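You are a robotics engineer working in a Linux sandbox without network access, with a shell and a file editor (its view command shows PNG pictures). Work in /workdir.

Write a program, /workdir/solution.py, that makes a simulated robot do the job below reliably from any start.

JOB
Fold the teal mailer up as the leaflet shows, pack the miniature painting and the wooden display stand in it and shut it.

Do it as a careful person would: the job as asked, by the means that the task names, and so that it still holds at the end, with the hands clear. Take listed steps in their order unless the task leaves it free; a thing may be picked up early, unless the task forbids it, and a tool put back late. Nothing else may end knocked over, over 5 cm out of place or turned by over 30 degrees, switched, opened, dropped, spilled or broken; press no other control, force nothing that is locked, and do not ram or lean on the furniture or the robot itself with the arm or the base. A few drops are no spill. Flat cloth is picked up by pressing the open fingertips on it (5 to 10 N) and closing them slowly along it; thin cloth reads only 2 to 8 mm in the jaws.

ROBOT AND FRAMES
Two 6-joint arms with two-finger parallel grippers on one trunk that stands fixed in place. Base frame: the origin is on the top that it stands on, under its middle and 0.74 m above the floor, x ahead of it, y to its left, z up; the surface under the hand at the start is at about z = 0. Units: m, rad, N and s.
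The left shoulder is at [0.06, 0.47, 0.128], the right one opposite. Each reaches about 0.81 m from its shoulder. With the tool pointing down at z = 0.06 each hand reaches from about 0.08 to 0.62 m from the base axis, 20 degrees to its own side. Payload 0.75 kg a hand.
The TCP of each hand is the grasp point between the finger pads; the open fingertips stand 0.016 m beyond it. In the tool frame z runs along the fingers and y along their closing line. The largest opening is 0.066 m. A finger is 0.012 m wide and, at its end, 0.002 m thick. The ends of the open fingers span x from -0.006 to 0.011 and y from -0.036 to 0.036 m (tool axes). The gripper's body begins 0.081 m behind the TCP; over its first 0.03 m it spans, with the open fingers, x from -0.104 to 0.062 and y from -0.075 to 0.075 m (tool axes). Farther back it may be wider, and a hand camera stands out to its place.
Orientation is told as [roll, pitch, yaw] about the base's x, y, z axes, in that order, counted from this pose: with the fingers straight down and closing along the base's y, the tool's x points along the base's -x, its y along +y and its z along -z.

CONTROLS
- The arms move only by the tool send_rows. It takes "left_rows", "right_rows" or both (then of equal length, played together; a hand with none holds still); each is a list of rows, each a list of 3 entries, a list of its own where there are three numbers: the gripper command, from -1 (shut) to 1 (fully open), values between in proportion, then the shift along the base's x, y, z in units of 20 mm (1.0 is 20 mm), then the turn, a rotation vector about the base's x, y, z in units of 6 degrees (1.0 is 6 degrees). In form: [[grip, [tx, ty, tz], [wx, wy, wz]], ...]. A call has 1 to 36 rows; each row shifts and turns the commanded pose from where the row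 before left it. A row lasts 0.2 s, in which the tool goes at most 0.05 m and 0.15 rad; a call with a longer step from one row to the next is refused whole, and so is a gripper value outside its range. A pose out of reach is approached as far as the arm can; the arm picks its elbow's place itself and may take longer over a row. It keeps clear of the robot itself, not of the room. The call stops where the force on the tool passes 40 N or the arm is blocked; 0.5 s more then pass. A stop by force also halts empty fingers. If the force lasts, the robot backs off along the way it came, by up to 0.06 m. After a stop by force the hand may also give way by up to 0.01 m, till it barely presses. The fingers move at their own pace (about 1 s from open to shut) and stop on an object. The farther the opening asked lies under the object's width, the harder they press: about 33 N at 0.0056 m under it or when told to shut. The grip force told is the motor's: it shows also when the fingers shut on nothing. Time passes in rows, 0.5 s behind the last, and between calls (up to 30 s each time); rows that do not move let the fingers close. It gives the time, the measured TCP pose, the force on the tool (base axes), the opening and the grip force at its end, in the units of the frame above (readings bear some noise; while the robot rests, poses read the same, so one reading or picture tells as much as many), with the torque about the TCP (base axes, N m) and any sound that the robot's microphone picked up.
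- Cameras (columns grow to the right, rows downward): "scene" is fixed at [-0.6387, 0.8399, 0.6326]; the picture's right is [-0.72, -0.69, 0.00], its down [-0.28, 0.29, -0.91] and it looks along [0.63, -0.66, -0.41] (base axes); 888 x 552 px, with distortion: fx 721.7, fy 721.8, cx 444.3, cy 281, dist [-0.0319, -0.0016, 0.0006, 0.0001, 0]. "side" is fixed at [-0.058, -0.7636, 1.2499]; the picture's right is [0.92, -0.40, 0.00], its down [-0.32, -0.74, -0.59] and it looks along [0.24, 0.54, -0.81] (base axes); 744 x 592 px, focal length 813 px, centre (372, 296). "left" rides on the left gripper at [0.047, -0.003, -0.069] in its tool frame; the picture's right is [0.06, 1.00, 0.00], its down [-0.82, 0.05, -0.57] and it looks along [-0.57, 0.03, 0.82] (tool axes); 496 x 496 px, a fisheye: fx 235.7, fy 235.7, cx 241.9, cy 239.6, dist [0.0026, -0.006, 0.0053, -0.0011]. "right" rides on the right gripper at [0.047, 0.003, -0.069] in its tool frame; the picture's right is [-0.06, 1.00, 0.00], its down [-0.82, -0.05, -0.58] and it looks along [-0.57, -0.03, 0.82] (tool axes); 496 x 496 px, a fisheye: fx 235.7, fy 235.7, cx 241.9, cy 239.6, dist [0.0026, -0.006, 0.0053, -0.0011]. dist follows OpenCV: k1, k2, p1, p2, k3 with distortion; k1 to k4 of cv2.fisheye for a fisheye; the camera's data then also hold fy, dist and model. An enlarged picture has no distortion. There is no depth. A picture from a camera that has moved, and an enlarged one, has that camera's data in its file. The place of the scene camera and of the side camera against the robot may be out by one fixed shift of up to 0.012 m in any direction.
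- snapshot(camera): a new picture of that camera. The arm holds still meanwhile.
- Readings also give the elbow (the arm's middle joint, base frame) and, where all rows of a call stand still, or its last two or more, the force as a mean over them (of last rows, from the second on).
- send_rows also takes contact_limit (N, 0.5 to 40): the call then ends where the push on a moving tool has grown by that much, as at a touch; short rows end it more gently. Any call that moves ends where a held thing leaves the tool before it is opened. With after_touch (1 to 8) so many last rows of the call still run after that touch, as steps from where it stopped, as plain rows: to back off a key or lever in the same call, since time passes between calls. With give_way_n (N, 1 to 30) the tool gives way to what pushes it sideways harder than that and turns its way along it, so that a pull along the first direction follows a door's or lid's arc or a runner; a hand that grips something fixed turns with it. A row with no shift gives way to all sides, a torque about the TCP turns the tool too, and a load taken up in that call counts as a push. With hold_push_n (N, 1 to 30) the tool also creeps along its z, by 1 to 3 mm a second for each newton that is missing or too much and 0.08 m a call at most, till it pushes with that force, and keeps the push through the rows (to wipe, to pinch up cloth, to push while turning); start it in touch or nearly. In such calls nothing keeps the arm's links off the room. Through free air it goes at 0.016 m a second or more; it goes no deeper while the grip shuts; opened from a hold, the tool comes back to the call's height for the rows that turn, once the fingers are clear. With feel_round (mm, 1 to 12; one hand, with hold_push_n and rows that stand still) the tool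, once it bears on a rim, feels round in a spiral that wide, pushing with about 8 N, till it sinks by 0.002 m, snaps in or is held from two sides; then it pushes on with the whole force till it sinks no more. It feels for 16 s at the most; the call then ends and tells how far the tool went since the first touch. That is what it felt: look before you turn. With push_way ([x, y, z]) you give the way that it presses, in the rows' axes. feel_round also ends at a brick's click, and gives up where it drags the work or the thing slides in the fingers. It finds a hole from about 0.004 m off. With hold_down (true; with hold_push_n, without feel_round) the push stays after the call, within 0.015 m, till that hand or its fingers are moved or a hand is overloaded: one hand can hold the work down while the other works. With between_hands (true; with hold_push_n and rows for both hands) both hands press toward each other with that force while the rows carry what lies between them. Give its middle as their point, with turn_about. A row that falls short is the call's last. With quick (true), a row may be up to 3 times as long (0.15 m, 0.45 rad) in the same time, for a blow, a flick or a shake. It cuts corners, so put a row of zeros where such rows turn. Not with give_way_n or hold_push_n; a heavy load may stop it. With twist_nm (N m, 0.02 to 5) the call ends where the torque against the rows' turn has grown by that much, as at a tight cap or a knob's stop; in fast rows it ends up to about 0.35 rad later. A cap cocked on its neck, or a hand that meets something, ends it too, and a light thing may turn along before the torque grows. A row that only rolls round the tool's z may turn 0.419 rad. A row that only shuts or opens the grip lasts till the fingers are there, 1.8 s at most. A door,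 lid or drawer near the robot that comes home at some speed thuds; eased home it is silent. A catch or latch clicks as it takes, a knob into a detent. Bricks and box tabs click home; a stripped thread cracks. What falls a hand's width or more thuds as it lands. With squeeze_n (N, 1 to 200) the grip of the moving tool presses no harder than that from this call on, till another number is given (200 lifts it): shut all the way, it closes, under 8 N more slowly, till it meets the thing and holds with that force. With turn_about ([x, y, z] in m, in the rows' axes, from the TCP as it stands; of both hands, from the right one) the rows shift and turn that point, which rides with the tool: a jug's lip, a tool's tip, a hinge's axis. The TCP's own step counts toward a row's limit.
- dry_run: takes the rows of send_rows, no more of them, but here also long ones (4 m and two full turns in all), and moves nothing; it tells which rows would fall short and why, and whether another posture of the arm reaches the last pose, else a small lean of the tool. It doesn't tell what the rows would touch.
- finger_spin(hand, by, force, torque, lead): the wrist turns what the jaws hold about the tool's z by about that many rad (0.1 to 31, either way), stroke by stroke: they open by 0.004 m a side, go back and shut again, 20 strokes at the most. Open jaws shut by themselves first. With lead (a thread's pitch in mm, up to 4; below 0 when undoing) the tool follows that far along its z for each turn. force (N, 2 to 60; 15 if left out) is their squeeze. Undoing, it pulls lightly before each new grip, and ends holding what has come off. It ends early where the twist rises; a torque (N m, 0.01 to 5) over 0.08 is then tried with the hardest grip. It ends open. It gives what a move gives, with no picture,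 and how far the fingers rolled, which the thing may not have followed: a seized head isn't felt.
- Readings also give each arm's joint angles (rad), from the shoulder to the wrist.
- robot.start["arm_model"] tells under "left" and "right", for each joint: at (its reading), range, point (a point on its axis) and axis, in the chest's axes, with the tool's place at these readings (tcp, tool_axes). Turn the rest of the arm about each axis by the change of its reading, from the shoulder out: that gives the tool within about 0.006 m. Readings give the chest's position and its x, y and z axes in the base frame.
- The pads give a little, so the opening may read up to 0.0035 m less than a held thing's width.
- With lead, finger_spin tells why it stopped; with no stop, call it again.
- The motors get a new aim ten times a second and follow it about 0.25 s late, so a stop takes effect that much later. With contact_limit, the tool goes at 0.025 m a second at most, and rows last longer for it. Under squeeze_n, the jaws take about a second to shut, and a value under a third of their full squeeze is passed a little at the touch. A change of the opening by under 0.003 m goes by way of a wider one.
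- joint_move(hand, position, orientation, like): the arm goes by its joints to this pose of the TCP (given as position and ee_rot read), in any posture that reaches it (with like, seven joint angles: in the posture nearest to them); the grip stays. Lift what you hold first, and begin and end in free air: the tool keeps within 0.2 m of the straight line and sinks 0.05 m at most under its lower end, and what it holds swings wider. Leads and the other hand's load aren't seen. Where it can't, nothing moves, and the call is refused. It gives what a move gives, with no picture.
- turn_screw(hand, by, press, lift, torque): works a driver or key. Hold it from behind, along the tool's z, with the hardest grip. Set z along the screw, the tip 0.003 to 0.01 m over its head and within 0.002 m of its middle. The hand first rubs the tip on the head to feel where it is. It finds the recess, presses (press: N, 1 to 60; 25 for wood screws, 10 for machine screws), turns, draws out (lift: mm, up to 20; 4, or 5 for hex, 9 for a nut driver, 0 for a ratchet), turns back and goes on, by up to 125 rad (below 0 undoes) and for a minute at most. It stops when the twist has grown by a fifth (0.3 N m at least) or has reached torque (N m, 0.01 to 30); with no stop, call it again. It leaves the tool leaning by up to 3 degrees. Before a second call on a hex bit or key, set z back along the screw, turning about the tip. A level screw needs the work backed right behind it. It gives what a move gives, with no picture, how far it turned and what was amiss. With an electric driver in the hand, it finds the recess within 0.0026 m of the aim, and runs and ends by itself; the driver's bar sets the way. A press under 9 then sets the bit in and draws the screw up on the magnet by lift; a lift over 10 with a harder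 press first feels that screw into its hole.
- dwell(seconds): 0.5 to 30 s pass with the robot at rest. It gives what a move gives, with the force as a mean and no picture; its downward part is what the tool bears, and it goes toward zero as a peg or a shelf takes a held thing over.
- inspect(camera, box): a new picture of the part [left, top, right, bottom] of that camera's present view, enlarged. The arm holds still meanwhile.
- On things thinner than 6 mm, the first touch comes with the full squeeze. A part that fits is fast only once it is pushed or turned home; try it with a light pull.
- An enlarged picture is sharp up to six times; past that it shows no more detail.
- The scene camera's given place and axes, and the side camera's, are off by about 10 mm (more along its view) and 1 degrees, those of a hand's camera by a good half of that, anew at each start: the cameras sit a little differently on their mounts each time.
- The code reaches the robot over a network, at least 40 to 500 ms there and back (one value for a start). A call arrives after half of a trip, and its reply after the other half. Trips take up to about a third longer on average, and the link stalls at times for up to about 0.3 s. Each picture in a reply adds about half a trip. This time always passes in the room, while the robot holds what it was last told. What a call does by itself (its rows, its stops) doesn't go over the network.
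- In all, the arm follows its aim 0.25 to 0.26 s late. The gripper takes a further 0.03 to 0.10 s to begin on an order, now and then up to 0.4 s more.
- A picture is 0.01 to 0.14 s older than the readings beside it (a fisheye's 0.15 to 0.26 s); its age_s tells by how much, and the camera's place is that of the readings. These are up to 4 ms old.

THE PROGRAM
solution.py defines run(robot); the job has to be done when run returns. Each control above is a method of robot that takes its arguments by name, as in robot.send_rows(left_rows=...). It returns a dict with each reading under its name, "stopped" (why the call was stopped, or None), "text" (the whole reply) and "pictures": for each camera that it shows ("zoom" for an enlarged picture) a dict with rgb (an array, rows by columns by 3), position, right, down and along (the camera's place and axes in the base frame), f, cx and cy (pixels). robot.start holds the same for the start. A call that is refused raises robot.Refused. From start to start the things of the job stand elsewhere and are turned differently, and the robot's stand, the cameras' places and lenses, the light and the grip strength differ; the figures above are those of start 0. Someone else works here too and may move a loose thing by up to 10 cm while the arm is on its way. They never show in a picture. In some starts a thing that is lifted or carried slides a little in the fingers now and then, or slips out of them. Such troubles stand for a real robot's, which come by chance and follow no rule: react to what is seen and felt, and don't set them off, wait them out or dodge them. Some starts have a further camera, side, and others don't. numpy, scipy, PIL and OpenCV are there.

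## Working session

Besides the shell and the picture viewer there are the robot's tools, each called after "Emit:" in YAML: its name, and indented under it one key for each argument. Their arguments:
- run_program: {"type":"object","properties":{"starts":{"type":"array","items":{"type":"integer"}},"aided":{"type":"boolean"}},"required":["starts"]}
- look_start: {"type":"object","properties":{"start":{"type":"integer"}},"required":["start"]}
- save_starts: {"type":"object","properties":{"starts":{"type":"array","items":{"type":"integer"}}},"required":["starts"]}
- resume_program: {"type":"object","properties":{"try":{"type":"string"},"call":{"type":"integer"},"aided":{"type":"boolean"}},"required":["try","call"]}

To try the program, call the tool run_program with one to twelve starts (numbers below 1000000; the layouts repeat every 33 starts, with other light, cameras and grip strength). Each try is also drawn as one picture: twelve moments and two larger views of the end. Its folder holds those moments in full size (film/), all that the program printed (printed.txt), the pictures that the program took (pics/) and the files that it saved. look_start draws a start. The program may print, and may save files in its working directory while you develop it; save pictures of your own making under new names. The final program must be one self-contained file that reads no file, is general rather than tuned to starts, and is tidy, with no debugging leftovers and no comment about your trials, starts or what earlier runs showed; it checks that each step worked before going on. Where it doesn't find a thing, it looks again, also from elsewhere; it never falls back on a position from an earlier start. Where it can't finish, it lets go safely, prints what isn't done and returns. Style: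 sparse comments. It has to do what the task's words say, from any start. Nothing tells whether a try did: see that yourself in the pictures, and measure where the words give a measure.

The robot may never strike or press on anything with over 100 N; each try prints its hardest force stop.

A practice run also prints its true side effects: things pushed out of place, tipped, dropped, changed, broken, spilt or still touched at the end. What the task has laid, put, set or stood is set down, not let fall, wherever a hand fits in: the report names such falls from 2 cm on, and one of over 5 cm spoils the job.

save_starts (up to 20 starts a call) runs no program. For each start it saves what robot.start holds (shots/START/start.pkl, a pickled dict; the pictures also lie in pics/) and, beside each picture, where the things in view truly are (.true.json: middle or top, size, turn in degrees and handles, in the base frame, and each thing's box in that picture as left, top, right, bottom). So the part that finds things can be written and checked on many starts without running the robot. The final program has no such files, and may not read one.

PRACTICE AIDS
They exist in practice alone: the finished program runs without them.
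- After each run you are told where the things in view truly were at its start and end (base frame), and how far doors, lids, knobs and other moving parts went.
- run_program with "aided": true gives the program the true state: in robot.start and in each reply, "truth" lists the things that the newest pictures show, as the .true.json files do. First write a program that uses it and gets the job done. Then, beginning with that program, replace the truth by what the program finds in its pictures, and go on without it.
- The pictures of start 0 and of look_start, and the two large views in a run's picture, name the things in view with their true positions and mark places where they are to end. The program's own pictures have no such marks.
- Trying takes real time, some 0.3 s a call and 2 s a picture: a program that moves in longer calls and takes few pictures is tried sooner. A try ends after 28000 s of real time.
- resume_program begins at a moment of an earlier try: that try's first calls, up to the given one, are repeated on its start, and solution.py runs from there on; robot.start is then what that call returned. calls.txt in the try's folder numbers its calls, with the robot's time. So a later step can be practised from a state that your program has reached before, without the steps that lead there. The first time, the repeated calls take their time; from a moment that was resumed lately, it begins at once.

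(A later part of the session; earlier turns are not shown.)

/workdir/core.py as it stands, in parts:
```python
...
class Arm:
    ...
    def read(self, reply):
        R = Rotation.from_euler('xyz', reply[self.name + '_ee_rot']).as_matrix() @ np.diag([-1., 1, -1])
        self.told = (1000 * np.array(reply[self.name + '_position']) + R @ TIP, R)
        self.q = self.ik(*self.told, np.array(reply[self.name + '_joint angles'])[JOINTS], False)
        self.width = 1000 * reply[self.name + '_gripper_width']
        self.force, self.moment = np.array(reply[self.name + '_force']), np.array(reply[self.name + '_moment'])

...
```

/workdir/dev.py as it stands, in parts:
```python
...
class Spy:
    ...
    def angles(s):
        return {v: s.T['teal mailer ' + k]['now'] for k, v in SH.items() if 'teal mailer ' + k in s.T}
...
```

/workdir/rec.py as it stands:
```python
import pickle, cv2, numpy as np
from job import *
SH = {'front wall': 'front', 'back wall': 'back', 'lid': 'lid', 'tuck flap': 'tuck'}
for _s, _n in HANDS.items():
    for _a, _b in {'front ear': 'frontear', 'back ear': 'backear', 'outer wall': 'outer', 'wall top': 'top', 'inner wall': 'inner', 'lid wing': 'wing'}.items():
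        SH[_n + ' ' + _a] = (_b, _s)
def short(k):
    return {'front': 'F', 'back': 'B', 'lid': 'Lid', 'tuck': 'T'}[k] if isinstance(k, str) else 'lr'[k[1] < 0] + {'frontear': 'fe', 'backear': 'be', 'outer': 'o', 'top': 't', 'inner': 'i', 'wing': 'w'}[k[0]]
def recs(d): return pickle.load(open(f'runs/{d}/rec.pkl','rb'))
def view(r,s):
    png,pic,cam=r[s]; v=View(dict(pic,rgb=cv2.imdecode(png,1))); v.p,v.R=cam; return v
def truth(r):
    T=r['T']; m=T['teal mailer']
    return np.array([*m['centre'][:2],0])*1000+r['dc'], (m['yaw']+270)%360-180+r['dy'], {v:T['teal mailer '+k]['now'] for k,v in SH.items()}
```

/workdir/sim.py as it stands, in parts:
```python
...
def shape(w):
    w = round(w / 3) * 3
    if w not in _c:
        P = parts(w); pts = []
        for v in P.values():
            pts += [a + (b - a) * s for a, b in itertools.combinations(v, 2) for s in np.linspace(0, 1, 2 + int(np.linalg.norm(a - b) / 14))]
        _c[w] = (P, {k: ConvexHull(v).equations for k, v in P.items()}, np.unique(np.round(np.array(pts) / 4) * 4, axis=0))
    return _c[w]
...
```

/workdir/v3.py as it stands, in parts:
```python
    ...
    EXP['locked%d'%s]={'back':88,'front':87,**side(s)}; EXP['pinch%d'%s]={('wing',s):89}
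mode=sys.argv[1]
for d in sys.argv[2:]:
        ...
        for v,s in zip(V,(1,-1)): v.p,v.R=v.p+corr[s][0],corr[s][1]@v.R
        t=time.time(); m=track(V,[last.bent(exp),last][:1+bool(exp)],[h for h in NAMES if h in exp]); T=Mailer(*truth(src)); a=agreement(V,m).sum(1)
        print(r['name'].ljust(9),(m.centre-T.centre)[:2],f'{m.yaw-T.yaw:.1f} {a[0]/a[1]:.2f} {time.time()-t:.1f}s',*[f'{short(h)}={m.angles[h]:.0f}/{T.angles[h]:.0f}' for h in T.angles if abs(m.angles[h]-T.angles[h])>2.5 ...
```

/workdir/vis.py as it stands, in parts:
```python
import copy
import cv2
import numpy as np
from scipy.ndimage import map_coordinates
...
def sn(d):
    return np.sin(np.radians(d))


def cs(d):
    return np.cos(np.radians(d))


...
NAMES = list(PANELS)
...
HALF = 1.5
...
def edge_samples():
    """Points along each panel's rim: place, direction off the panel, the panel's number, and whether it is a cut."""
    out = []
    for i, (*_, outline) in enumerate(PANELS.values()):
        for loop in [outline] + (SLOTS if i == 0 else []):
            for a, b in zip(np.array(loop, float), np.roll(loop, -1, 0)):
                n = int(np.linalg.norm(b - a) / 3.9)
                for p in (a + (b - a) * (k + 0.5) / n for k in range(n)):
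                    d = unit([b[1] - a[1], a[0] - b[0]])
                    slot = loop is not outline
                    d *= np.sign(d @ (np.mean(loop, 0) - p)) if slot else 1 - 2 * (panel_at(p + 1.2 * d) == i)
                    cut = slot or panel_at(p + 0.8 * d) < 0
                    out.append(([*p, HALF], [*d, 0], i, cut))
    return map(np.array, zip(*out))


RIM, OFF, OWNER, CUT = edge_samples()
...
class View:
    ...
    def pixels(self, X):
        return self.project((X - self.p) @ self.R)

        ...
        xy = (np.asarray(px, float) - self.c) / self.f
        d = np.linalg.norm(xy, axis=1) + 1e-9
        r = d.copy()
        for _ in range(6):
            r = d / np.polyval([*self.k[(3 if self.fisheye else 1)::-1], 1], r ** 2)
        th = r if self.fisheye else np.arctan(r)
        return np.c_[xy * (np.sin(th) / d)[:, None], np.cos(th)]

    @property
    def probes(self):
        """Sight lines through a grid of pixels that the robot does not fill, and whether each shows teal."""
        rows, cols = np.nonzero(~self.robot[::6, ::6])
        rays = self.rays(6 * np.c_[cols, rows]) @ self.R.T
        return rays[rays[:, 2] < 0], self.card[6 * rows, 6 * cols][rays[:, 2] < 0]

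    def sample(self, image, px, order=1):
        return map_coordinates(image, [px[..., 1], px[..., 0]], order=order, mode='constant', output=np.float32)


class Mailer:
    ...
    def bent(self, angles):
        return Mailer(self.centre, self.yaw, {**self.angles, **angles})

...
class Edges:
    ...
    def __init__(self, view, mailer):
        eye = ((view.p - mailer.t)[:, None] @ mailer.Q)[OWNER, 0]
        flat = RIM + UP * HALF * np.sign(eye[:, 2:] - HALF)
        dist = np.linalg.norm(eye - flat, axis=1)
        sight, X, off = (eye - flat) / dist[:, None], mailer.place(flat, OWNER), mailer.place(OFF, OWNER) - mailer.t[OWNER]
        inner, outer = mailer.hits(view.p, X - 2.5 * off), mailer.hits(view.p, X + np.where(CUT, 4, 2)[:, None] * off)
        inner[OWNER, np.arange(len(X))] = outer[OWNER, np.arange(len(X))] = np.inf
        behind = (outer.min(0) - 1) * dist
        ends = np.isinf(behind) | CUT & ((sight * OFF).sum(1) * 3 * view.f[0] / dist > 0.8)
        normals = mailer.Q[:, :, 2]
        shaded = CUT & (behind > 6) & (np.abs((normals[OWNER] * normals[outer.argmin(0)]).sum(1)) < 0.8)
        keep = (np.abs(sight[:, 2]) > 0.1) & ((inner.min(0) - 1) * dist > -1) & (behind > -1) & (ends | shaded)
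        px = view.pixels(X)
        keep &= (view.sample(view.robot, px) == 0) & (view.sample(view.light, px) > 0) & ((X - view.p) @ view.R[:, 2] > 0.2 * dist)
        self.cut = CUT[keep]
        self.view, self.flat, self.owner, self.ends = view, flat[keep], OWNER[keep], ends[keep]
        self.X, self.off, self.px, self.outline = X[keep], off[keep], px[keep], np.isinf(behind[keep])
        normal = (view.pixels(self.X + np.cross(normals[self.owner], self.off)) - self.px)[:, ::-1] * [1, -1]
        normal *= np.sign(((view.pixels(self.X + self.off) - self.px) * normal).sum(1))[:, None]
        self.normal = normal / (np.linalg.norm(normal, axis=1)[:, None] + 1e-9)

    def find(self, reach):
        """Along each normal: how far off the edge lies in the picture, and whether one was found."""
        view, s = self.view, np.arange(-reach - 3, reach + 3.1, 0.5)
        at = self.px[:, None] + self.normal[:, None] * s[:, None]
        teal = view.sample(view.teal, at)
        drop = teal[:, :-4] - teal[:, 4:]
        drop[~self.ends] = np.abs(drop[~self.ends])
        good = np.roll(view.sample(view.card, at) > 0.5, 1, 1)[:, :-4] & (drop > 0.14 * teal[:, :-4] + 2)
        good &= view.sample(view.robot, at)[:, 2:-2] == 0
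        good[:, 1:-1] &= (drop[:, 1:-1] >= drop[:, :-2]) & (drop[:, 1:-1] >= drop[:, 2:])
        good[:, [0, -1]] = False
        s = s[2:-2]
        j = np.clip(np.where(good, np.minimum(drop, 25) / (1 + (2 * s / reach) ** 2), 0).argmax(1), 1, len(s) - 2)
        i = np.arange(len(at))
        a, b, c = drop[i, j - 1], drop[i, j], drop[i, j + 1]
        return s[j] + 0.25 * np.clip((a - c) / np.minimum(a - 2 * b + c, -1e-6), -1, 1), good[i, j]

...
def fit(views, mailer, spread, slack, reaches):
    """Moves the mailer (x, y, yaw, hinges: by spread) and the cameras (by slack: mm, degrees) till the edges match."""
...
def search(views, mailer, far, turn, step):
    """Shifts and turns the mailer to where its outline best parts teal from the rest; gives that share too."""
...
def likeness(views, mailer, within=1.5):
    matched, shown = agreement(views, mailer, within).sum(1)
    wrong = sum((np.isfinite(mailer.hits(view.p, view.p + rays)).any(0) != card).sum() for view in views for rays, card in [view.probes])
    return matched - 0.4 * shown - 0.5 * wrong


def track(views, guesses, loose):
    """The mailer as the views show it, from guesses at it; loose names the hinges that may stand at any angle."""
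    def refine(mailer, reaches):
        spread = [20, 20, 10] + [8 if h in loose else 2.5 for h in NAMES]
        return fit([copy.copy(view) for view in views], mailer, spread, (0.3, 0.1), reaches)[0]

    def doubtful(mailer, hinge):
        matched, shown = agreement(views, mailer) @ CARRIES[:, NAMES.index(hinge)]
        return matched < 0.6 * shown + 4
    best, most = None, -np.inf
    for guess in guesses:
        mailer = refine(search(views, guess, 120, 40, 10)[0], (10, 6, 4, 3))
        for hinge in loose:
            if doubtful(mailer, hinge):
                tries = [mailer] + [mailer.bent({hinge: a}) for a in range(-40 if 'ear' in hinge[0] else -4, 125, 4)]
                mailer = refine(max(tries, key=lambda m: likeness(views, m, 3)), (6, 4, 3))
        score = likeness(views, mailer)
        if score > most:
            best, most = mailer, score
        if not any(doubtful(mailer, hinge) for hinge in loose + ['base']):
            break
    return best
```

```bash
cd /workdir; sed -i "s/{v:T\['teal mailer '+k\]\['now'\] for k,v in SH.items()}/{v:T.get('teal mailer '+k,{'now':0})['now'] for k,v in SH.items()}/" rec.py; python3 v4.py
```

```text
0.347 0.332 0.269 0.257 0.255 0.255 0.255 0.255 
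{'hz': 0.66, 'front': -0.81, 'back': -0.25, 'lid': 0.33, 'tuck': -0.71, 'frontear': 0.74, 'backear': 0.03, 'wing': 0.43, 'outer': -0.31, 'top': -0.12, 'inner': -0.97, 'foldext': -0.49, 'cutext': 0.56, 'sil': -0.57, 'brown': -1.12, 'shade': -0.43, 'face': 0.07}
```

```bash
cd /workdir; python3 - <<'E'
s=open('vis.py').read()
s=s.replace("out.append(([*p, HALF]","out.append(([*p + d * (cut - 0.5), HALF]")
s=s.replace("self.cut = CUT[keep]\n        self.view, self.flat,","self.view, self.flat,")
s=s.replace("""        at = self.px[:, None] + self.normal[:, None] * s[:, None]
""","""        blur = np.where(self.ends & ~self.outline, 1.1, 0.5)[:, None]
        at = self.px[:, None] + self.normal[:, None] * (s - blur)[..., None]
""")
s=s.replace("    @property\n    def probes","    @cached_property\n    def probes").replace("import copy\n","import copy\nfrom functools import cached_property\n")
a=s.index('def track(')
s=s[:a]+'''def track(views, guesses, loose):
    """The mailer as the views show it, from guesses at it; loose names the hinges that may stand at any angle."""
    def refine(mailer, reaches):
        spread = [20, 20, 10] + [8 if h in loose else 2.5 for h in NAMES]
        return fit([copy.copy(view) for view in views], mailer, spread, (0.3, 0.1), reaches)[0]
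    mailer = max((refine(search(views, guess, 120, 40, 10)[0], (10, 6, 4, 3)) for guess in guesses), key=lambda m: likeness(views, m))
    for _ in range(3):
        before = mailer
        for hinge in loose:
            other = max((mailer.bent({hinge: a}) for a in range(-5, 125, 5)), key=lambda m: likeness(views, m, 3))
            if abs(other.angles[hinge] - mailer.angles[hinge]) > 4:
                other = refine(other, (8, 5, 3))
                mailer = other if likeness(views, other) > likeness(views, mailer) + 8 else mailer
        if mailer is before:
            break
    return mailer
'''
open('vis.py','w').write(s)
s=open('v3.py').read()
s=s.replace("[h for h in NAMES if h in exp])","LOOSE.get(r['name'],[]))").replace("mode=sys","""LOOSE={'pry':[('wing',1)],'lid':['back'],'rfront':['front'],'back':['back'],'front':['front'],'wings':[('wing',1),('wing',-1)],'tuck':['tuck'],'shut':['lid','tuck'],'press':['lid','tuck']}
for s in (1,-1): LOOSE.update({'ears%d'%s:[('frontear',s),('backear',s)],'raised%d'%s:[('outer',s)],'locked%d'%s:[('outer',s)],'pinch%d'%s:[('wing',s)]})
mode=sys""")
open('v3.py','w').write(s)
E
(python3 v3.py ok 076_start20 076_start21 > /tmp/o1.txt &  python3 v3.py ok 076_start12 076_start31 076_start19 > /tmp/o2.txt; wait); cat /tmp/o1.txt /tmp/o2.txt | grep -v "^aside\|^park"
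```

```text
076_start20
pry       [ 0.6 -0.4] 0.2 0.96 4.3s
lid       [-0.1 -0.7] -0.3 0.95 4.3s
drag      [-0.3  0.5] -0.7 0.97 1.5s
rfront    [-0.   0.4] -0.3 0.97 4.0s
back      [ 0.2 -0.3] -0.2 0.96 4.2s
front     [-0.   0.3] -0.4 0.93 5.5s
ears1     [-0.1  0.6] -0.6 0.91 5.7s
ears-1    [-0.2 -0.1] -0.6 0.92 4.9s
raised1   [-0.1  0.3] -0.6 0.88 4.2s
locked1   [-0.2 -0.1] 0.0 0.90 4.0s
raised-1  [ 0.3 -0.8] 0.1 0.85 3.0s
locked-1  [ 0.4 -0.1] -0.3 0.90 3.0s
packp     [ 0.9 -0.1] -0.2 0.90 1.2s
packd     [0.6 0.3] -0.2 0.90 0.8s
wings     [ 0.8 -0.2] -0.3 0.87 3.2s
tuck      [0.4 0.5] -0.2 0.85 2.4s
pinch-1   [0.4 0.6] -0.8 0.83 3.2s
pinch1    [-0.3  0.5] -0.2 0.84 2.3s rt=81/84 ri=98/95
shut      [0.6 0.1] 0.2 0.81 4.3s
shut      [-0.  -0.6] 0.1 0.83 3.6s Lid=53/58
076_start21
pry       [0.  0.3] 0.0 0.95 4.3s
lid       [-0.2  0.3] -0.0 0.95 4.2s
drag      [-0.7 -0.3] -0.3 0.96 1.3s
rfront    [-0.4 -0.3] 0.2 0.95 3.6s
back      [-0.2 -0.6] 0.3 0.94 2.9s
front     [-0.1 -0.6] 0.1 0.91 2.9s
ears1     [-0.5 -0.2] 0.1 0.86 3.6s
ears-1    [-0.7 -0.1] 0.3 0.86 3.5s rfe=78/80
raised1   [-0.8 -0.5] -0.1 0.85 2.9s
locked1   [-0.7 -0.9] -0.2 0.89 2.4s
raised-1  [ 0.3 -1.9] 0.5 0.85 2.3s rbe=80/83
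locked-1  [ 0.6 -0.6] -0.4 0.92 2.2s
packp     [ 0.4 -0.2] -0.4 0.91 0.7s
packd     [ 0.3 -0.8] 0.5 0.88 0.7s
wings     [ 0.8 -0.8] -0.5 0.87 2.8s
tuck      [-0.4 -0.5] 0.4 0.86 2.2s
pinch-1   [-0.4 -1.4] 0.3 0.84 2.1s rw=93/88
pinch1    [-0.3 -0.5] 0.3 0.83 2.4s rt=80/84 ri=99/96
shut      [ 0.2 -0.5] 0.2 0.85 2.4s
shut      [-0.5 -0.7] 0.1 0.78 3.9s
076_start12
pry       [-0.4  0.2] 0.2 0.91 4.0s
lid       [-0.4 -0.2] 0.2 0.91 4.7s
drag      [0.8 0.6] -0.2 0.96 1.5s
rfront    [0.9 1.8] -0.1 0.97 4.8s
back      [1.  0.9] 0.0 0.94 4.7s
front     [0.8 1.6] -0.2 0.92 5.3s
ears1     [0.2 1.4] -0.1 0.89 5.7s
ears-1    [0.1 1. ] -0.0 0.85 7.5s
raised1   [0.1 0.9] -0.2 0.83 3.6s
locked1   [0.6 0.9] 0.3 0.89 4.2s
raised-1  [0.4 0.5] 0.0 0.86 3.3s rbe=80/83
locked-1  [1.5 0.5] 0.3 0.89 3.6s
packp     [1.4 0.9] 0.2 0.89 0.8s
packd     [1.2 0.7] 0.4 0.90 1.1s
wings     [0.8 1. ] 0.3 0.88 3.9s
tuck      [0.8 1.2] -0.2 0.84 2.0s
pinch-1   [0.4 1.4] 0.6 0.84 2.0s
pinch1    [ 0.5 -0.1] -0.3 0.82 2.8s
shut      [1.6 0.9] -0.3 0.87 5.2s T=108/98
press     [-0.   0.7] -0.3 0.83 3.3s
end       [0.4 0.7] -0.2 0.82 0.9s
076_start31
pry       [-0.5  0.1] 0.1 0.94 3.7s
lid       [-0.3  0.2] 0.7 0.96 3.8s
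drag      [ 0.3 -0.1] 0.6 0.95 1.1s
rfront    [-0.4 -0.4] 0.2 0.96 2.8s
back      [ 0.4 -0.3] 0.2 0.95 4.0s
front     [ 0.1 -0.4] 0.8 0.90 3.7s
ears1     [-0.  -0.6] 0.7 0.86 3.7s
ears-1    [-0.3 -1. ] 0.6 0.84 3.4s
raised1   [ 0.1 -0.3] 0.7 0.82 2.4s
locked1   [ 0.5 -1.6] 0.5 0.90 2.4s
raised-1  [ 1.3 -1.3] 0.2 0.84 2.3s
locked-1  [ 0.8 -1.2] 0.8 0.88 2.1s
packp     [ 1.5 -1.3] 0.9 0.89 1.1s
packd     [ 0.6 -0.9] 0.8 0.90 0.9s
wings     [ 1.  -1.8] 0.9 0.87 3.0s
tuck      [ 1.5 -2.2] 0.9 0.88 2.2s
pinch-1   [ 0.5 -0.8] 0.7 0.87 2.0s
pinch-1   [ 0.3 -1.8] -0.0 0.86 2.2s rw=92/89
pinch1    [ 0.4 -1.8] -0.1 0.84 2.1s rt=82/85
shut      [-0.3 -1.8] 0.8 0.87 2.4s
shut      [ 1.2 -0.8] 0.5 0.91 2.3s
press     [ 0.5 -1.9] 0.4 0.87 2.1s Lid=88/91
end       [-0.3 -1.7] 0.3 0.86 0.5s Lid=88/91
076_start19
pry       [-0.2 -0.4] 0.2 0.96 2.6s
lid       [-0.2 -0.5] -0.5 0.95 2.6s
drag      [ 0.2 -1.5] -0.1 0.95 1.0s
rfront    [-1.1 -1. ] -0.4 0.97 3.3s
rfront    [-1.  -1.6] -0.1 0.96 2.8s
back      [-0.6 -1.7] -0.1 0.94 2.9s
front     [-0.7 -1. ] -0.2 0.92 2.8s
ears1     [-1. -1.] -0.3 0.86 4.9s
ears1     [-0.5 -1.8] 0.3 0.87 3.5s lfe=1/4
```

```bash
cd /workdir; (python3 v3.py fail 076_start20 > /tmp/o1.txt &  python3 v3.py fail 076_start12 > /tmp/o2.txt; wait); cat /tmp/o1.txt /tmp/o2.txt | grep "=\|start"; python3 -c "
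from rec import *
ims=[]
for d in ('076_start12','076_start21','076_start31'):
    R=recs(d); su=[r for r in R if r['kind']=='survey']; sp=[r for r in R if r['kind']=='spot']
    ims.append(np.hstack([view(su[0],1).pic['rgb'],view(su[0],-1).pic['rgb']]+[view(r,1 if 1 in r else -1).pic['rgb'] for r in (sp[0],sp[-1] if d=='076_start31' else sp[3])]))
cv2.imwrite('/tmp/a.png',cv2.resize(np.vstack(ims),None,fx=.85,fy=.85,interpolation=cv2.INTER_AREA)[...,::-1])
"
```

```text
076_start20
076_start12
press     [1.6 0.9] -0.3 0.87 4.3s T=108/98
```

View /tmp/a.png

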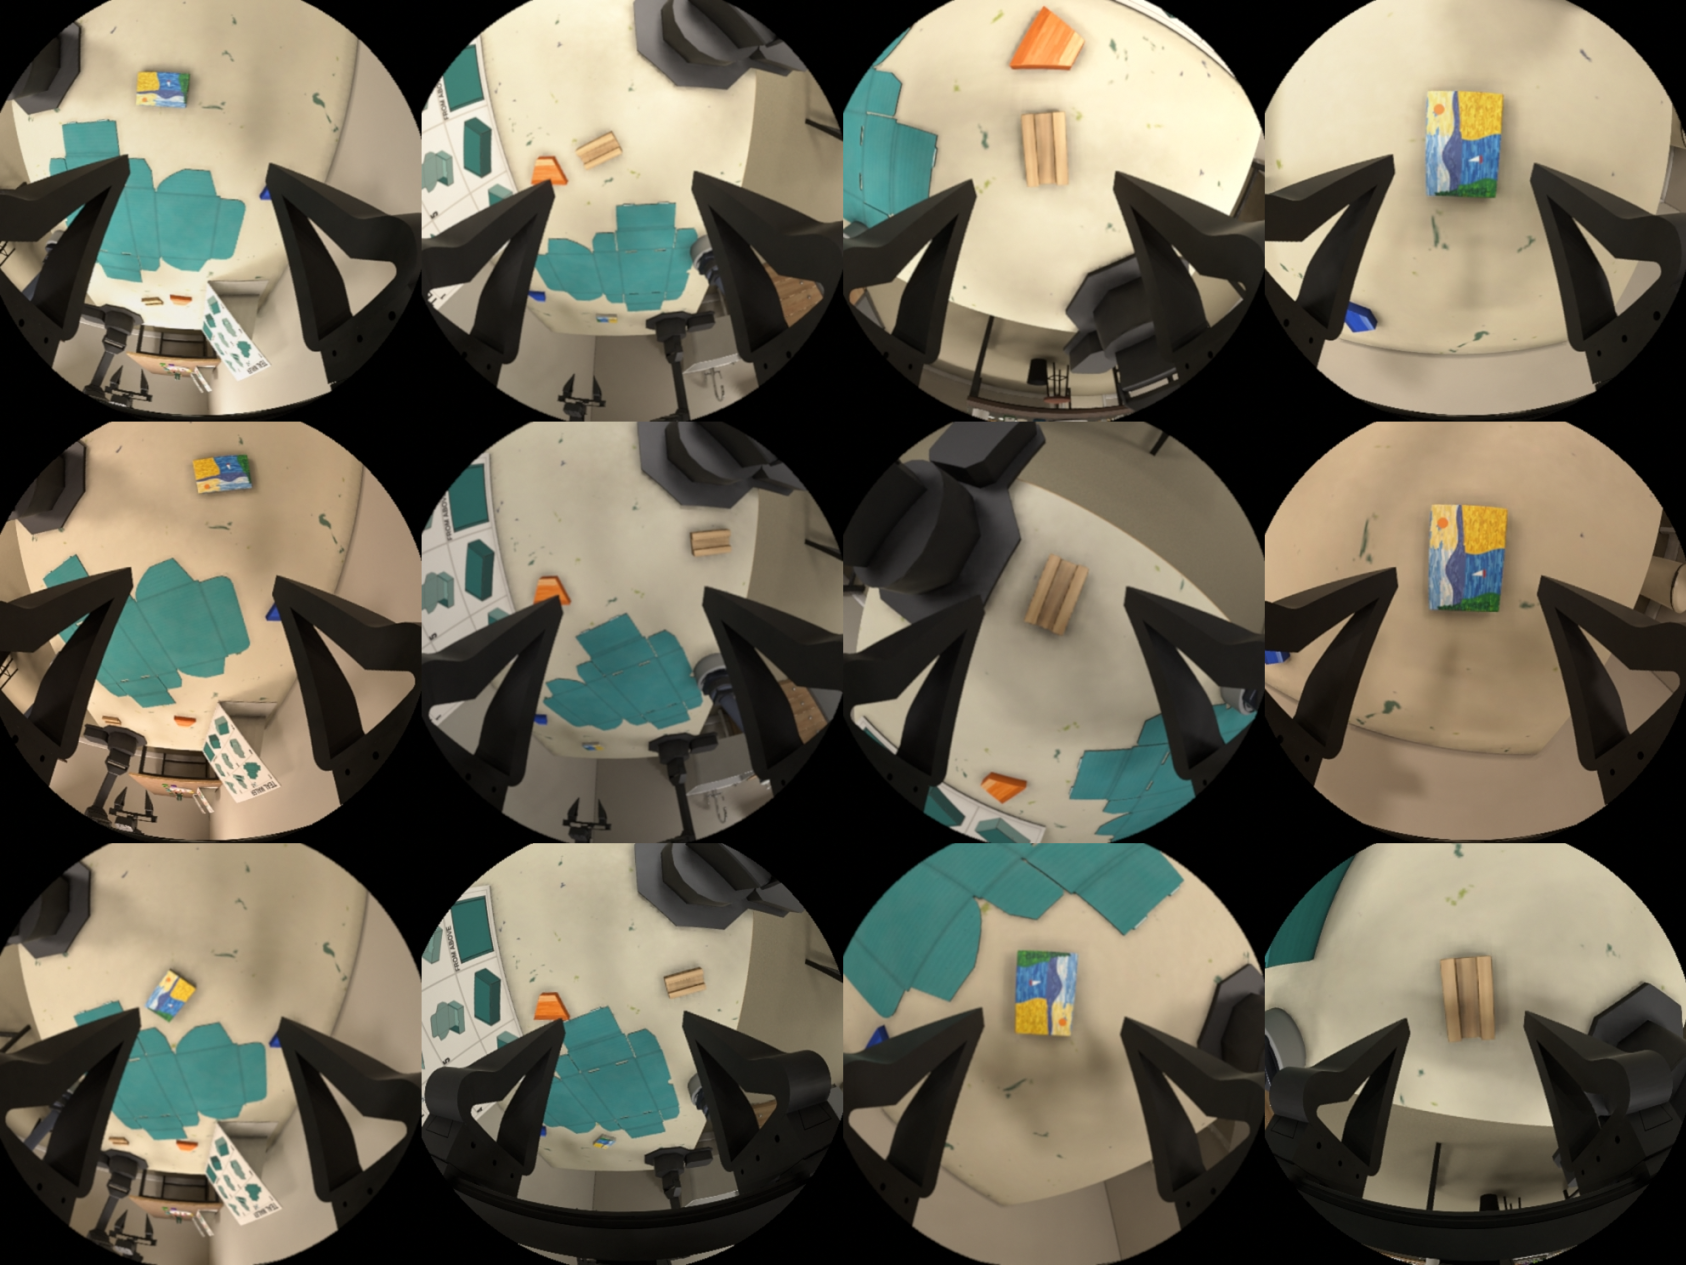

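```bash
cd /workdir; cat > v5.py <<'E'
from rec import *
np.set_printoptions(precision=2, suppress=True, linewidth=200)
ims=[]
for d in ('076_start4','076_start12','076_start19','076_start20','076_start21','076_start31'):
    R=recs(d); r=[r for r in R if r['kind']=='survey'][0]; row=[]
    for s,n in ((1,'miniature painting'),(-1,'wooden display stand')):
        v=view(r,s); c=np.array(r['T'][n]['centre'])*1000
        g=np.arange(-75,75,1.); X=np.stack(np.broadcast_arrays(c[0]-g[:,None],c[1]-g[None],8.),-1)
        px=v.pixels(X.reshape(-1,3)).reshape(len(g),-1,2)
        im=np.stack([v.sample(v.rgb[...,k],px) for k in range(3)],-1)
        L=np.log(im+10); ch=np.stack([L[...,0]-L[...,1],L[...,2]-L[...,1]],-1); m=np.median(ch.reshape(-1,2),0); ch-=m
        print(d[4:],s,m,np.log(v.white[[0,2]]),'mid',np.percentile(ch[60:90,60:90].reshape(-1,2),[10,50,90],0).T.ravel())
        row+=[im.astype(np.uint8)]+[cv2.cvtColor(np.clip(128+400*ch[...,k],0,255).astype(np.uint8),8) for k in (0,1)]
    ims.append(np.hstack(row))
cv2.imwrite('/tmp/a.png',np.vstack(ims)[...,::-1])
E
python3 v5.py; python3 -c "
import cv2,numpy as np,glob
ims=[cv2.resize(cv2.imread(glob.glob(f'shots/{i}/pics/*scene.png')[0]),(296,184),interpolation=cv2.INTER_AREA) for i in range(30)]
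cv2.imwrite('/tmp/b.png',np.vstack([np.hstack(ims[i:i+5]) for i in range(0,30,5)]))"
```

```text
start4 1 [ 0.03 -0.18] [ 0.04 -0.19] mid [-0.51 -0.28 -0.05  0.    0.47  0.51]
start4 -1 [ 0.07 -0.2 ] [ 0.08 -0.21] mid [ 0.09  0.13  0.14 -0.15 -0.11 -0.1 ]
start12 1 [ 0.07 -0.18] [ 0.09 -0.17] mid [-0.47 -0.26 -0.12  0.27  0.44  0.48]
start12 -1 [ 0.06 -0.16] [ 0.06 -0.16] mid [ 0.1   0.16  0.18 -0.2  -0.18 -0.15]
start19 1 [ 0.05 -0.19] [ 0.05 -0.19] mid [-0.54 -0.38  0.08 -0.45  0.49  0.53]
start19 -1 [ 0.01 -0.18] [ 0.02 -0.18] mid [ 0.08  0.18  0.2  -0.2  -0.16 -0.15]
start20 1 [ 0.05 -0.18] [ 0.06 -0.19] mid [-0.07 -0.    0.02 -0.21 -0.    0.05]
start20 -1 [ 0.08 -0.23] [ 0.09 -0.24] mid [ 0.12  0.13  0.15 -0.2  -0.15 -0.14]
start21 1 [ 0.15 -0.24] [ 0.16 -0.23] mid [-0.59 -0.2   0.   -0.13  0.5   0.55]
start21 -1 [ 0.06 -0.13] [ 0.06 -0.14] mid [ 0.13  0.14  0.16 -0.2  -0.17 -0.15]
start31 1 [ 0.09 -0.18] [ 0.11 -0.2 ] mid [-0.46 -0.15  0.09 -0.64  0.23  0.49]
start31 -1 [ 0.05 -0.15] [ 0.05 -0.16] mid [ 0.12  0.14  0.17 -0.21 -0.15 -0.13]
```

View /tmp/a.png

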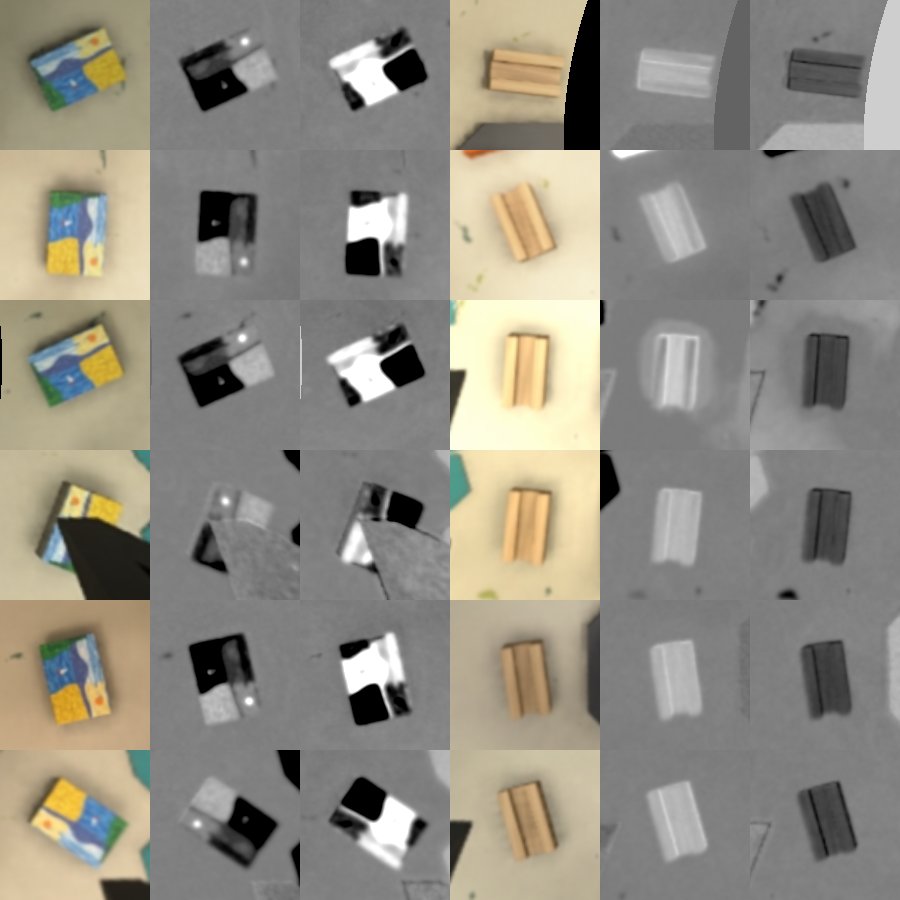

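View /tmp/b.png

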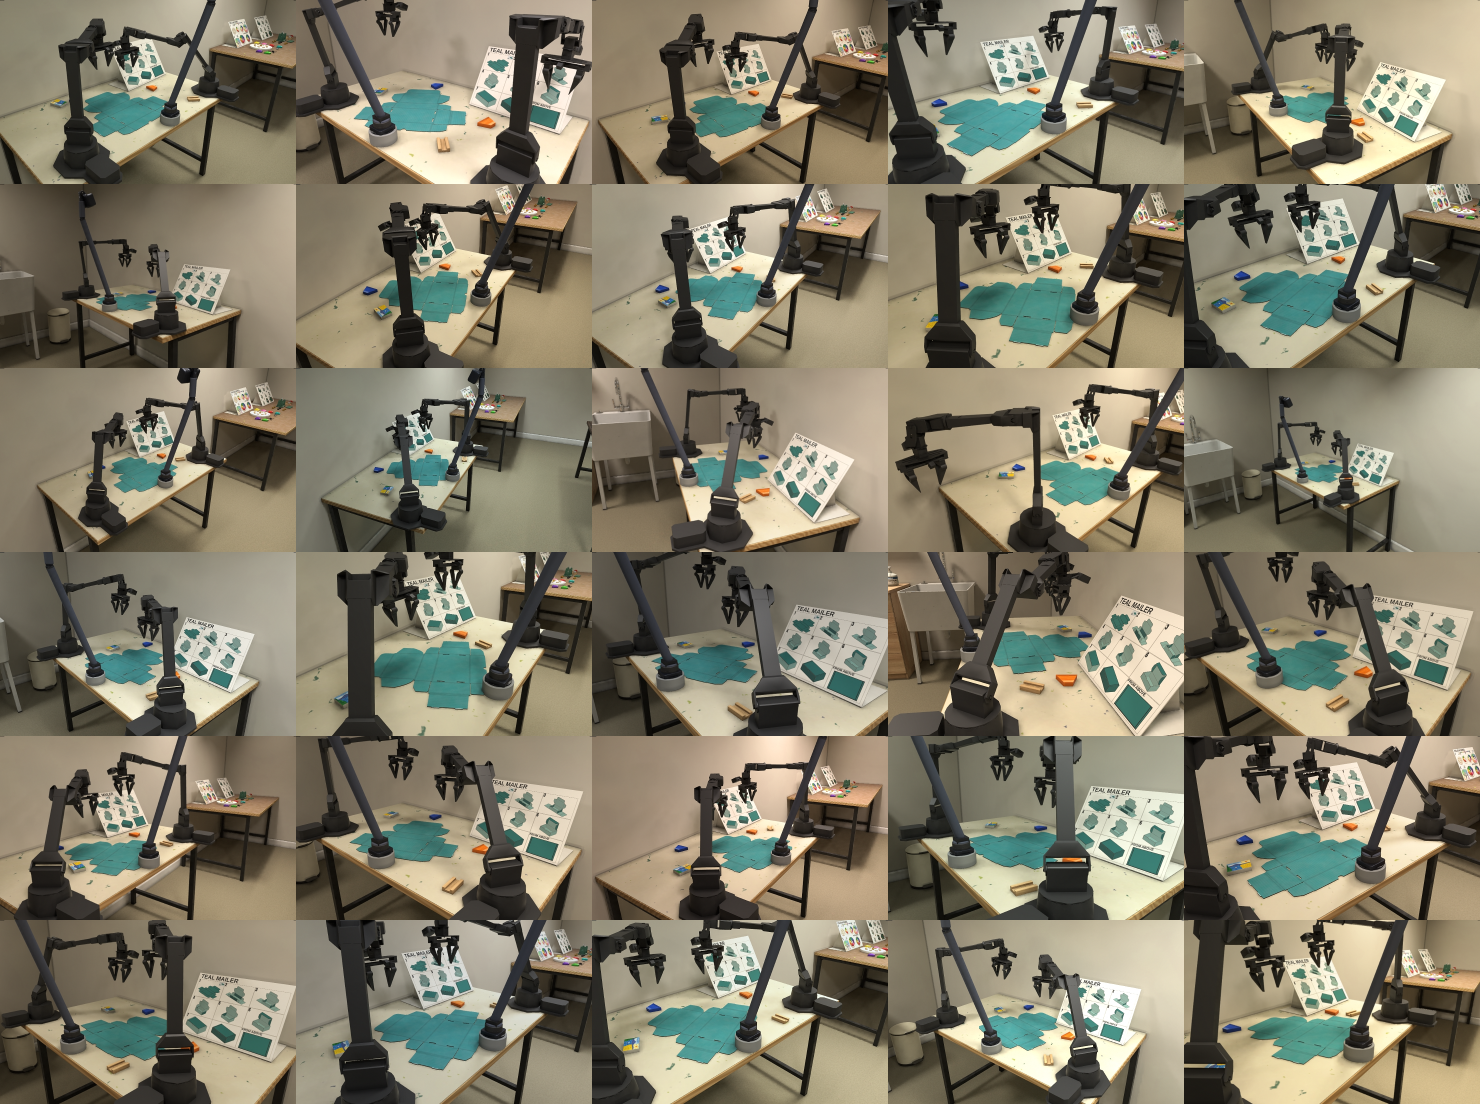

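```bash
cd /workdir; cat >> vis.py <<'E'


class Plan:
    """The table from above: each point's colour against the table's own, from the view that looks down on it best."""

    def __init__(self, views, middle, half, step, z):
        self.step = step
        x, y = (middle[k] + np.arange(-half[k], half[k] + step, step) for k in (0, 1))
        self.X = np.stack(np.broadcast_arrays(x, y[:, None], z), -1)
        steepest, colour = np.full(self.X.shape[:2], 0.5), np.zeros((2, *self.X.shape[:2]))
        for view in views:
            px = view.pixels(self.X.reshape(-1, 3)).reshape(*steepest.shape, 2)
            r, g, b = (view.sample(view.rgb[..., k], px) + 10 for k in range(3))
            steep = (view.p[2] - z) / np.linalg.norm(self.X - view.p, axis=2) * (view.sample(view.robot, px) == 0) * (g > 12)
            colour = np.where(steep > steepest, np.log([r / g / view.white[0], b / g / view.white[2]]), colour)
            steepest = np.maximum(steep, steepest)
        self.unseen, (self.red, self.blue) = steepest == 0.5, colour

    def share(self, mask, size):
        return cv2.blur(mask.astype(np.float32), (int(size / self.step),) * 2)

    def wood(self):
        return (abs(self.red - 0.19) < 0.14) & (abs(self.blue + 0.24) < 0.17)

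    def paint(self):
        red, blue = self.red, self.blue
        teal, grey = (red < -0.3) & (abs(blue - 0.08) < 0.17), (abs(red) < 0.15) & (abs(blue - 0.07) < 0.2)
        sea, field = (red < -0.15) & (abs(blue - 0.47) < 0.2), (abs(red - 0.1) < 0.2) & (blue < -0.35)
        return ~teal & ~grey & (self.share(sea, 130) > 0.015) & (self.share(field, 130) > 0.015)

    def blocks(self):
        return self.X[self.share((self.red > 0.38) | (self.blue > 0.7), 12) > 0.6][:, :2]

    def find(self, item):
        """The item's place (x, y, turn), and the share of it that shows there."""
        mask = np.where(self.unseen, 0.25, item.colour(self)).astype(np.float32)
        reach = np.arange(-60, 60 + self.step, self.step)
        best, place = 0, None
        for a in np.arange(0, 180, 2 * self.step):
            u, v = reach * cs(a) + reach[:, None] * sn(a), reach[:, None] * cs(a) - reach * sn(a)
            out = np.maximum(abs(u) - item.length / 2, abs(v) - item.width / 2)
            score = cv2.filter2D(mask, -1, np.clip(-out / 3, -1, 1) * (out < 9), borderType=cv2.BORDER_CONSTANT)
            if score.max() > best:
                best, place = score.max(), np.array([*self.X.reshape(-1, 3)[score.argmax(), :2], a])
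        return place, best * self.step ** 2 / item.length / item.width


Item = namedtuple('Item', 'name length width colour z v')
PAINTING, STAND = Item('painting', 80, 55, Plan.paint, 16, 35), Item('display stand', 70, 40, Plan.wood, 9, -35)
E
sed -i 's/^import copy$/import copy\nfrom collections import namedtuple/' vis.py
sed -i "/^Item = namedtuple/d; /^PAINTING, STAND/d" job.py
cat > v6.py <<'E'
from rec import *
import time
np.set_printoptions(precision=0, suppress=True, linewidth=200)
TN = {PAINTING: 'miniature painting', STAND: 'wooden display stand'}
for d in ('076_start4','076_start12','076_start19','076_start20','076_start21','076_start31'):
    print(d)
    for r in recs(d):
        if r['kind']=='look': continue
        V=[view(r,s) for s in (1,-1) if s in r]; out=[]; t0=time.time()
        for it,n in TN.items():
            if r['kind']=='spot' and r['item']!=it.name: continue
            t=r['T'][n]; T=np.array([*np.array(t['centre'][:2])*1000+r['dc'][:2],t['yaw']])
            P=Plan(V,(300,0),(360,600),3,it.z) if r['kind']=='survey' else Plan(V,T+7,(90,90),1,it.z)
            p,sc=P.find(it); e=p-T; e[2]=(e[2]+90)%180-90
            out.append(f'{it.name[0]}{T[:2]}{e} {sc:.2f}')
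        if r['kind']=='survey': B=P.blocks(); out.append(f'{len(B)} {B[B[:,1]<0].mean(0)}')
        print(' ',r['kind'],*out,f'{time.time()-t0:.1f}s')
E
python3 v6.py 2>&1 | grep -v Warn | cut -c1-130
```

```text
076_start4
  survey p[354. 305.][ 0. -2. -1.] 0.77 d[ 217. -467.][-4.  2.  0.] 0.85 452 [ 293. -331.] 0.7s
  survey p[354. 305.][ 0. -2. -1.] 0.77 d[ 217. -467.][-1.  2.  0.] 0.84 445 [ 294. -331.] 0.6s
076_start12
  survey p[312. 383.][-6.  1. -2.] 0.74 d[ 234. -267.][6. 3. 2.] 0.81 81 [ 334. -224.] 0.7s
  survey p[312. 383.][-6.  1. -2.] 0.75 d[ 234. -267.][6. 3. 2.] 0.82 76 [ 332. -223.] 0.7s
  spot d[ 234. -267.][4. 2. 0.] 0.87 0.4s
  spot d[ 234. -267.][4. 2. 0.] 0.87 0.4s
  survey p[312. 383.][-6.  1. -2.] 0.75 d[ 250. -341.][5. 2. 1.] 0.84 117 [ 338. -222.] 0.7s
  spot p[312. 383.][-4.  0.  0.] 0.79 0.4s
  spot p[312. 383.][-4.  0.  0.] 0.79 0.4s
  survey p[236.  56.][ -2. -14.  -2.] 0.69 d[ 250. -341.][5. 2. 1.] 0.84 137 [ 339. -223.] 0.7s
  spot d[ 250. -341.][5. 1. 1.] 0.80 0.4s
  spot d[ 250. -341.][5. 1. 1.] 0.79 0.4s
076_start19
  survey p[324. 461.][ 3. -2. -1.] 0.78 d[  72. -287.][-3. -1. -2.] 0.73 189 [ 287. -219.] 0.7s
  survey p[324. 461.][ 3. -2. -1.] 0.77 d[  72. -287.][-3.  2. -2.] 0.81 228 [ 291. -221.] 0.6s
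076_start20
  survey p[234. 220.][-12. -13. -74.] 0.18 d[  74. -291.][ 4. -0.  0.] 0.83 397 [ 339. -330.] 0.6s
  spot p[234. 220.][-1.  0.  0.] 0.81 0.4s
  spot p[234. 220.][-1.  0.  0.] 0.82 0.4s
  survey p[341. 310.][-2. -1.  0.] 0.79 d[  74. -291.][ 1. -0.  0.] 0.85 432 [ 340. -331.] 0.6s
  survey p[341. 310.][-2. -1.  0.] 0.79 d[  75. -288.][ 3. -0.  0.] 0.83 409 [ 340. -331.] 0.7s
  spot p[341. 310.][-2. -1.  0.] 0.82 0.4s
  spot p[341. 310.][-1.  0.  0.] 0.82 0.4s
  survey p[204.  36.][ -6. -12.   0.] 0.59 d[  75. -288.][ 3. -0.  0.] 0.83 425 [ 340. -331.] 0.7s
  spot d[  75. -288.][ 2. -1.  2.] 0.87 0.4s
  spot d[  75. -288.][ 2. -1.  2.] 0.86 0.4s
076_start21
  survey p[387. 443.][-0.  1. -1.] 0.78 d[  46. -308.][ 2. -1. -2.] 0.84 160 [ 335. -237.] 0.7s
  survey p[387. 443.][-0. -2. -1.] 0.78 d[  46. -308.][ 2. -1. -2.] 0.84 198 [ 332. -235.] 0.7s
  spot d[  46. -308.][2. 0. 0.] 0.87 0.4s
  spot d[  46. -308.][2. 0. 0.] 0.87 0.4s
  survey p[387. 443.][-0.  1. -1.] 0.77 d[  34. -252.][ 2. -3. -5.] 0.78 241 [ 343. -238.] 0.6s
  spot p[387. 443.][ 1.  0. -1.] 0.82 0.4s
  spot p[387. 443.][ 1.  0. -1.] 0.82 0.4s
  survey p[217.  52.][ -1. -16.  -2.] 0.69 d[  34. -252.][ 2. -3. -5.] 0.78 255 [ 344. -238.] 0.6s
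  spot d[  34. -252.][0. 1. 1.] 0.87 0.4s
  spot d[  34. -252.][-1.  1.  1.] 0.86 0.4s
076_start31
  survey p[310. 277.][ 2.  2. -2.] 0.77 d[  88. -270.][ 2. -0.  2.] 0.83 243 [ 346. -232.] 0.7s
  spot p[310. 277.][ 1.  1. -2.] 0.81 0.4s
  spot p[310. 277.][ 0.  1. -2.] 0.81 0.4s
  survey p[340. 309.][-1.  3. -3.] 0.76 d[  88. -270.][ 2. -0.  2.] 0.83 233 [ 346. -232.] 0.6s
  survey p[340. 309.][-1.  3. -3.] 0.76 d[  94. -243.][ 2. -0.  3.] 0.81 262 [ 344. -240.] 0.6s
  spot p[340. 309.][ 0.  1. -1.] 0.80 0.4s
  spot p[340. 309.][ 0.  1. -1.] 0.81 0.4s
  survey p[216.  48.][ -3. -12.   3.] 0.67 d[  94. -243.][ 2. -0.  3.] 0.82 273 [ 344. -239.] 0.8s
  spot d[  94. -243.][-1.  1.  1.] 0.87 0.4s
  spot d[  94. -243.][-2.  1.  1.] 0.86 0.4s
```

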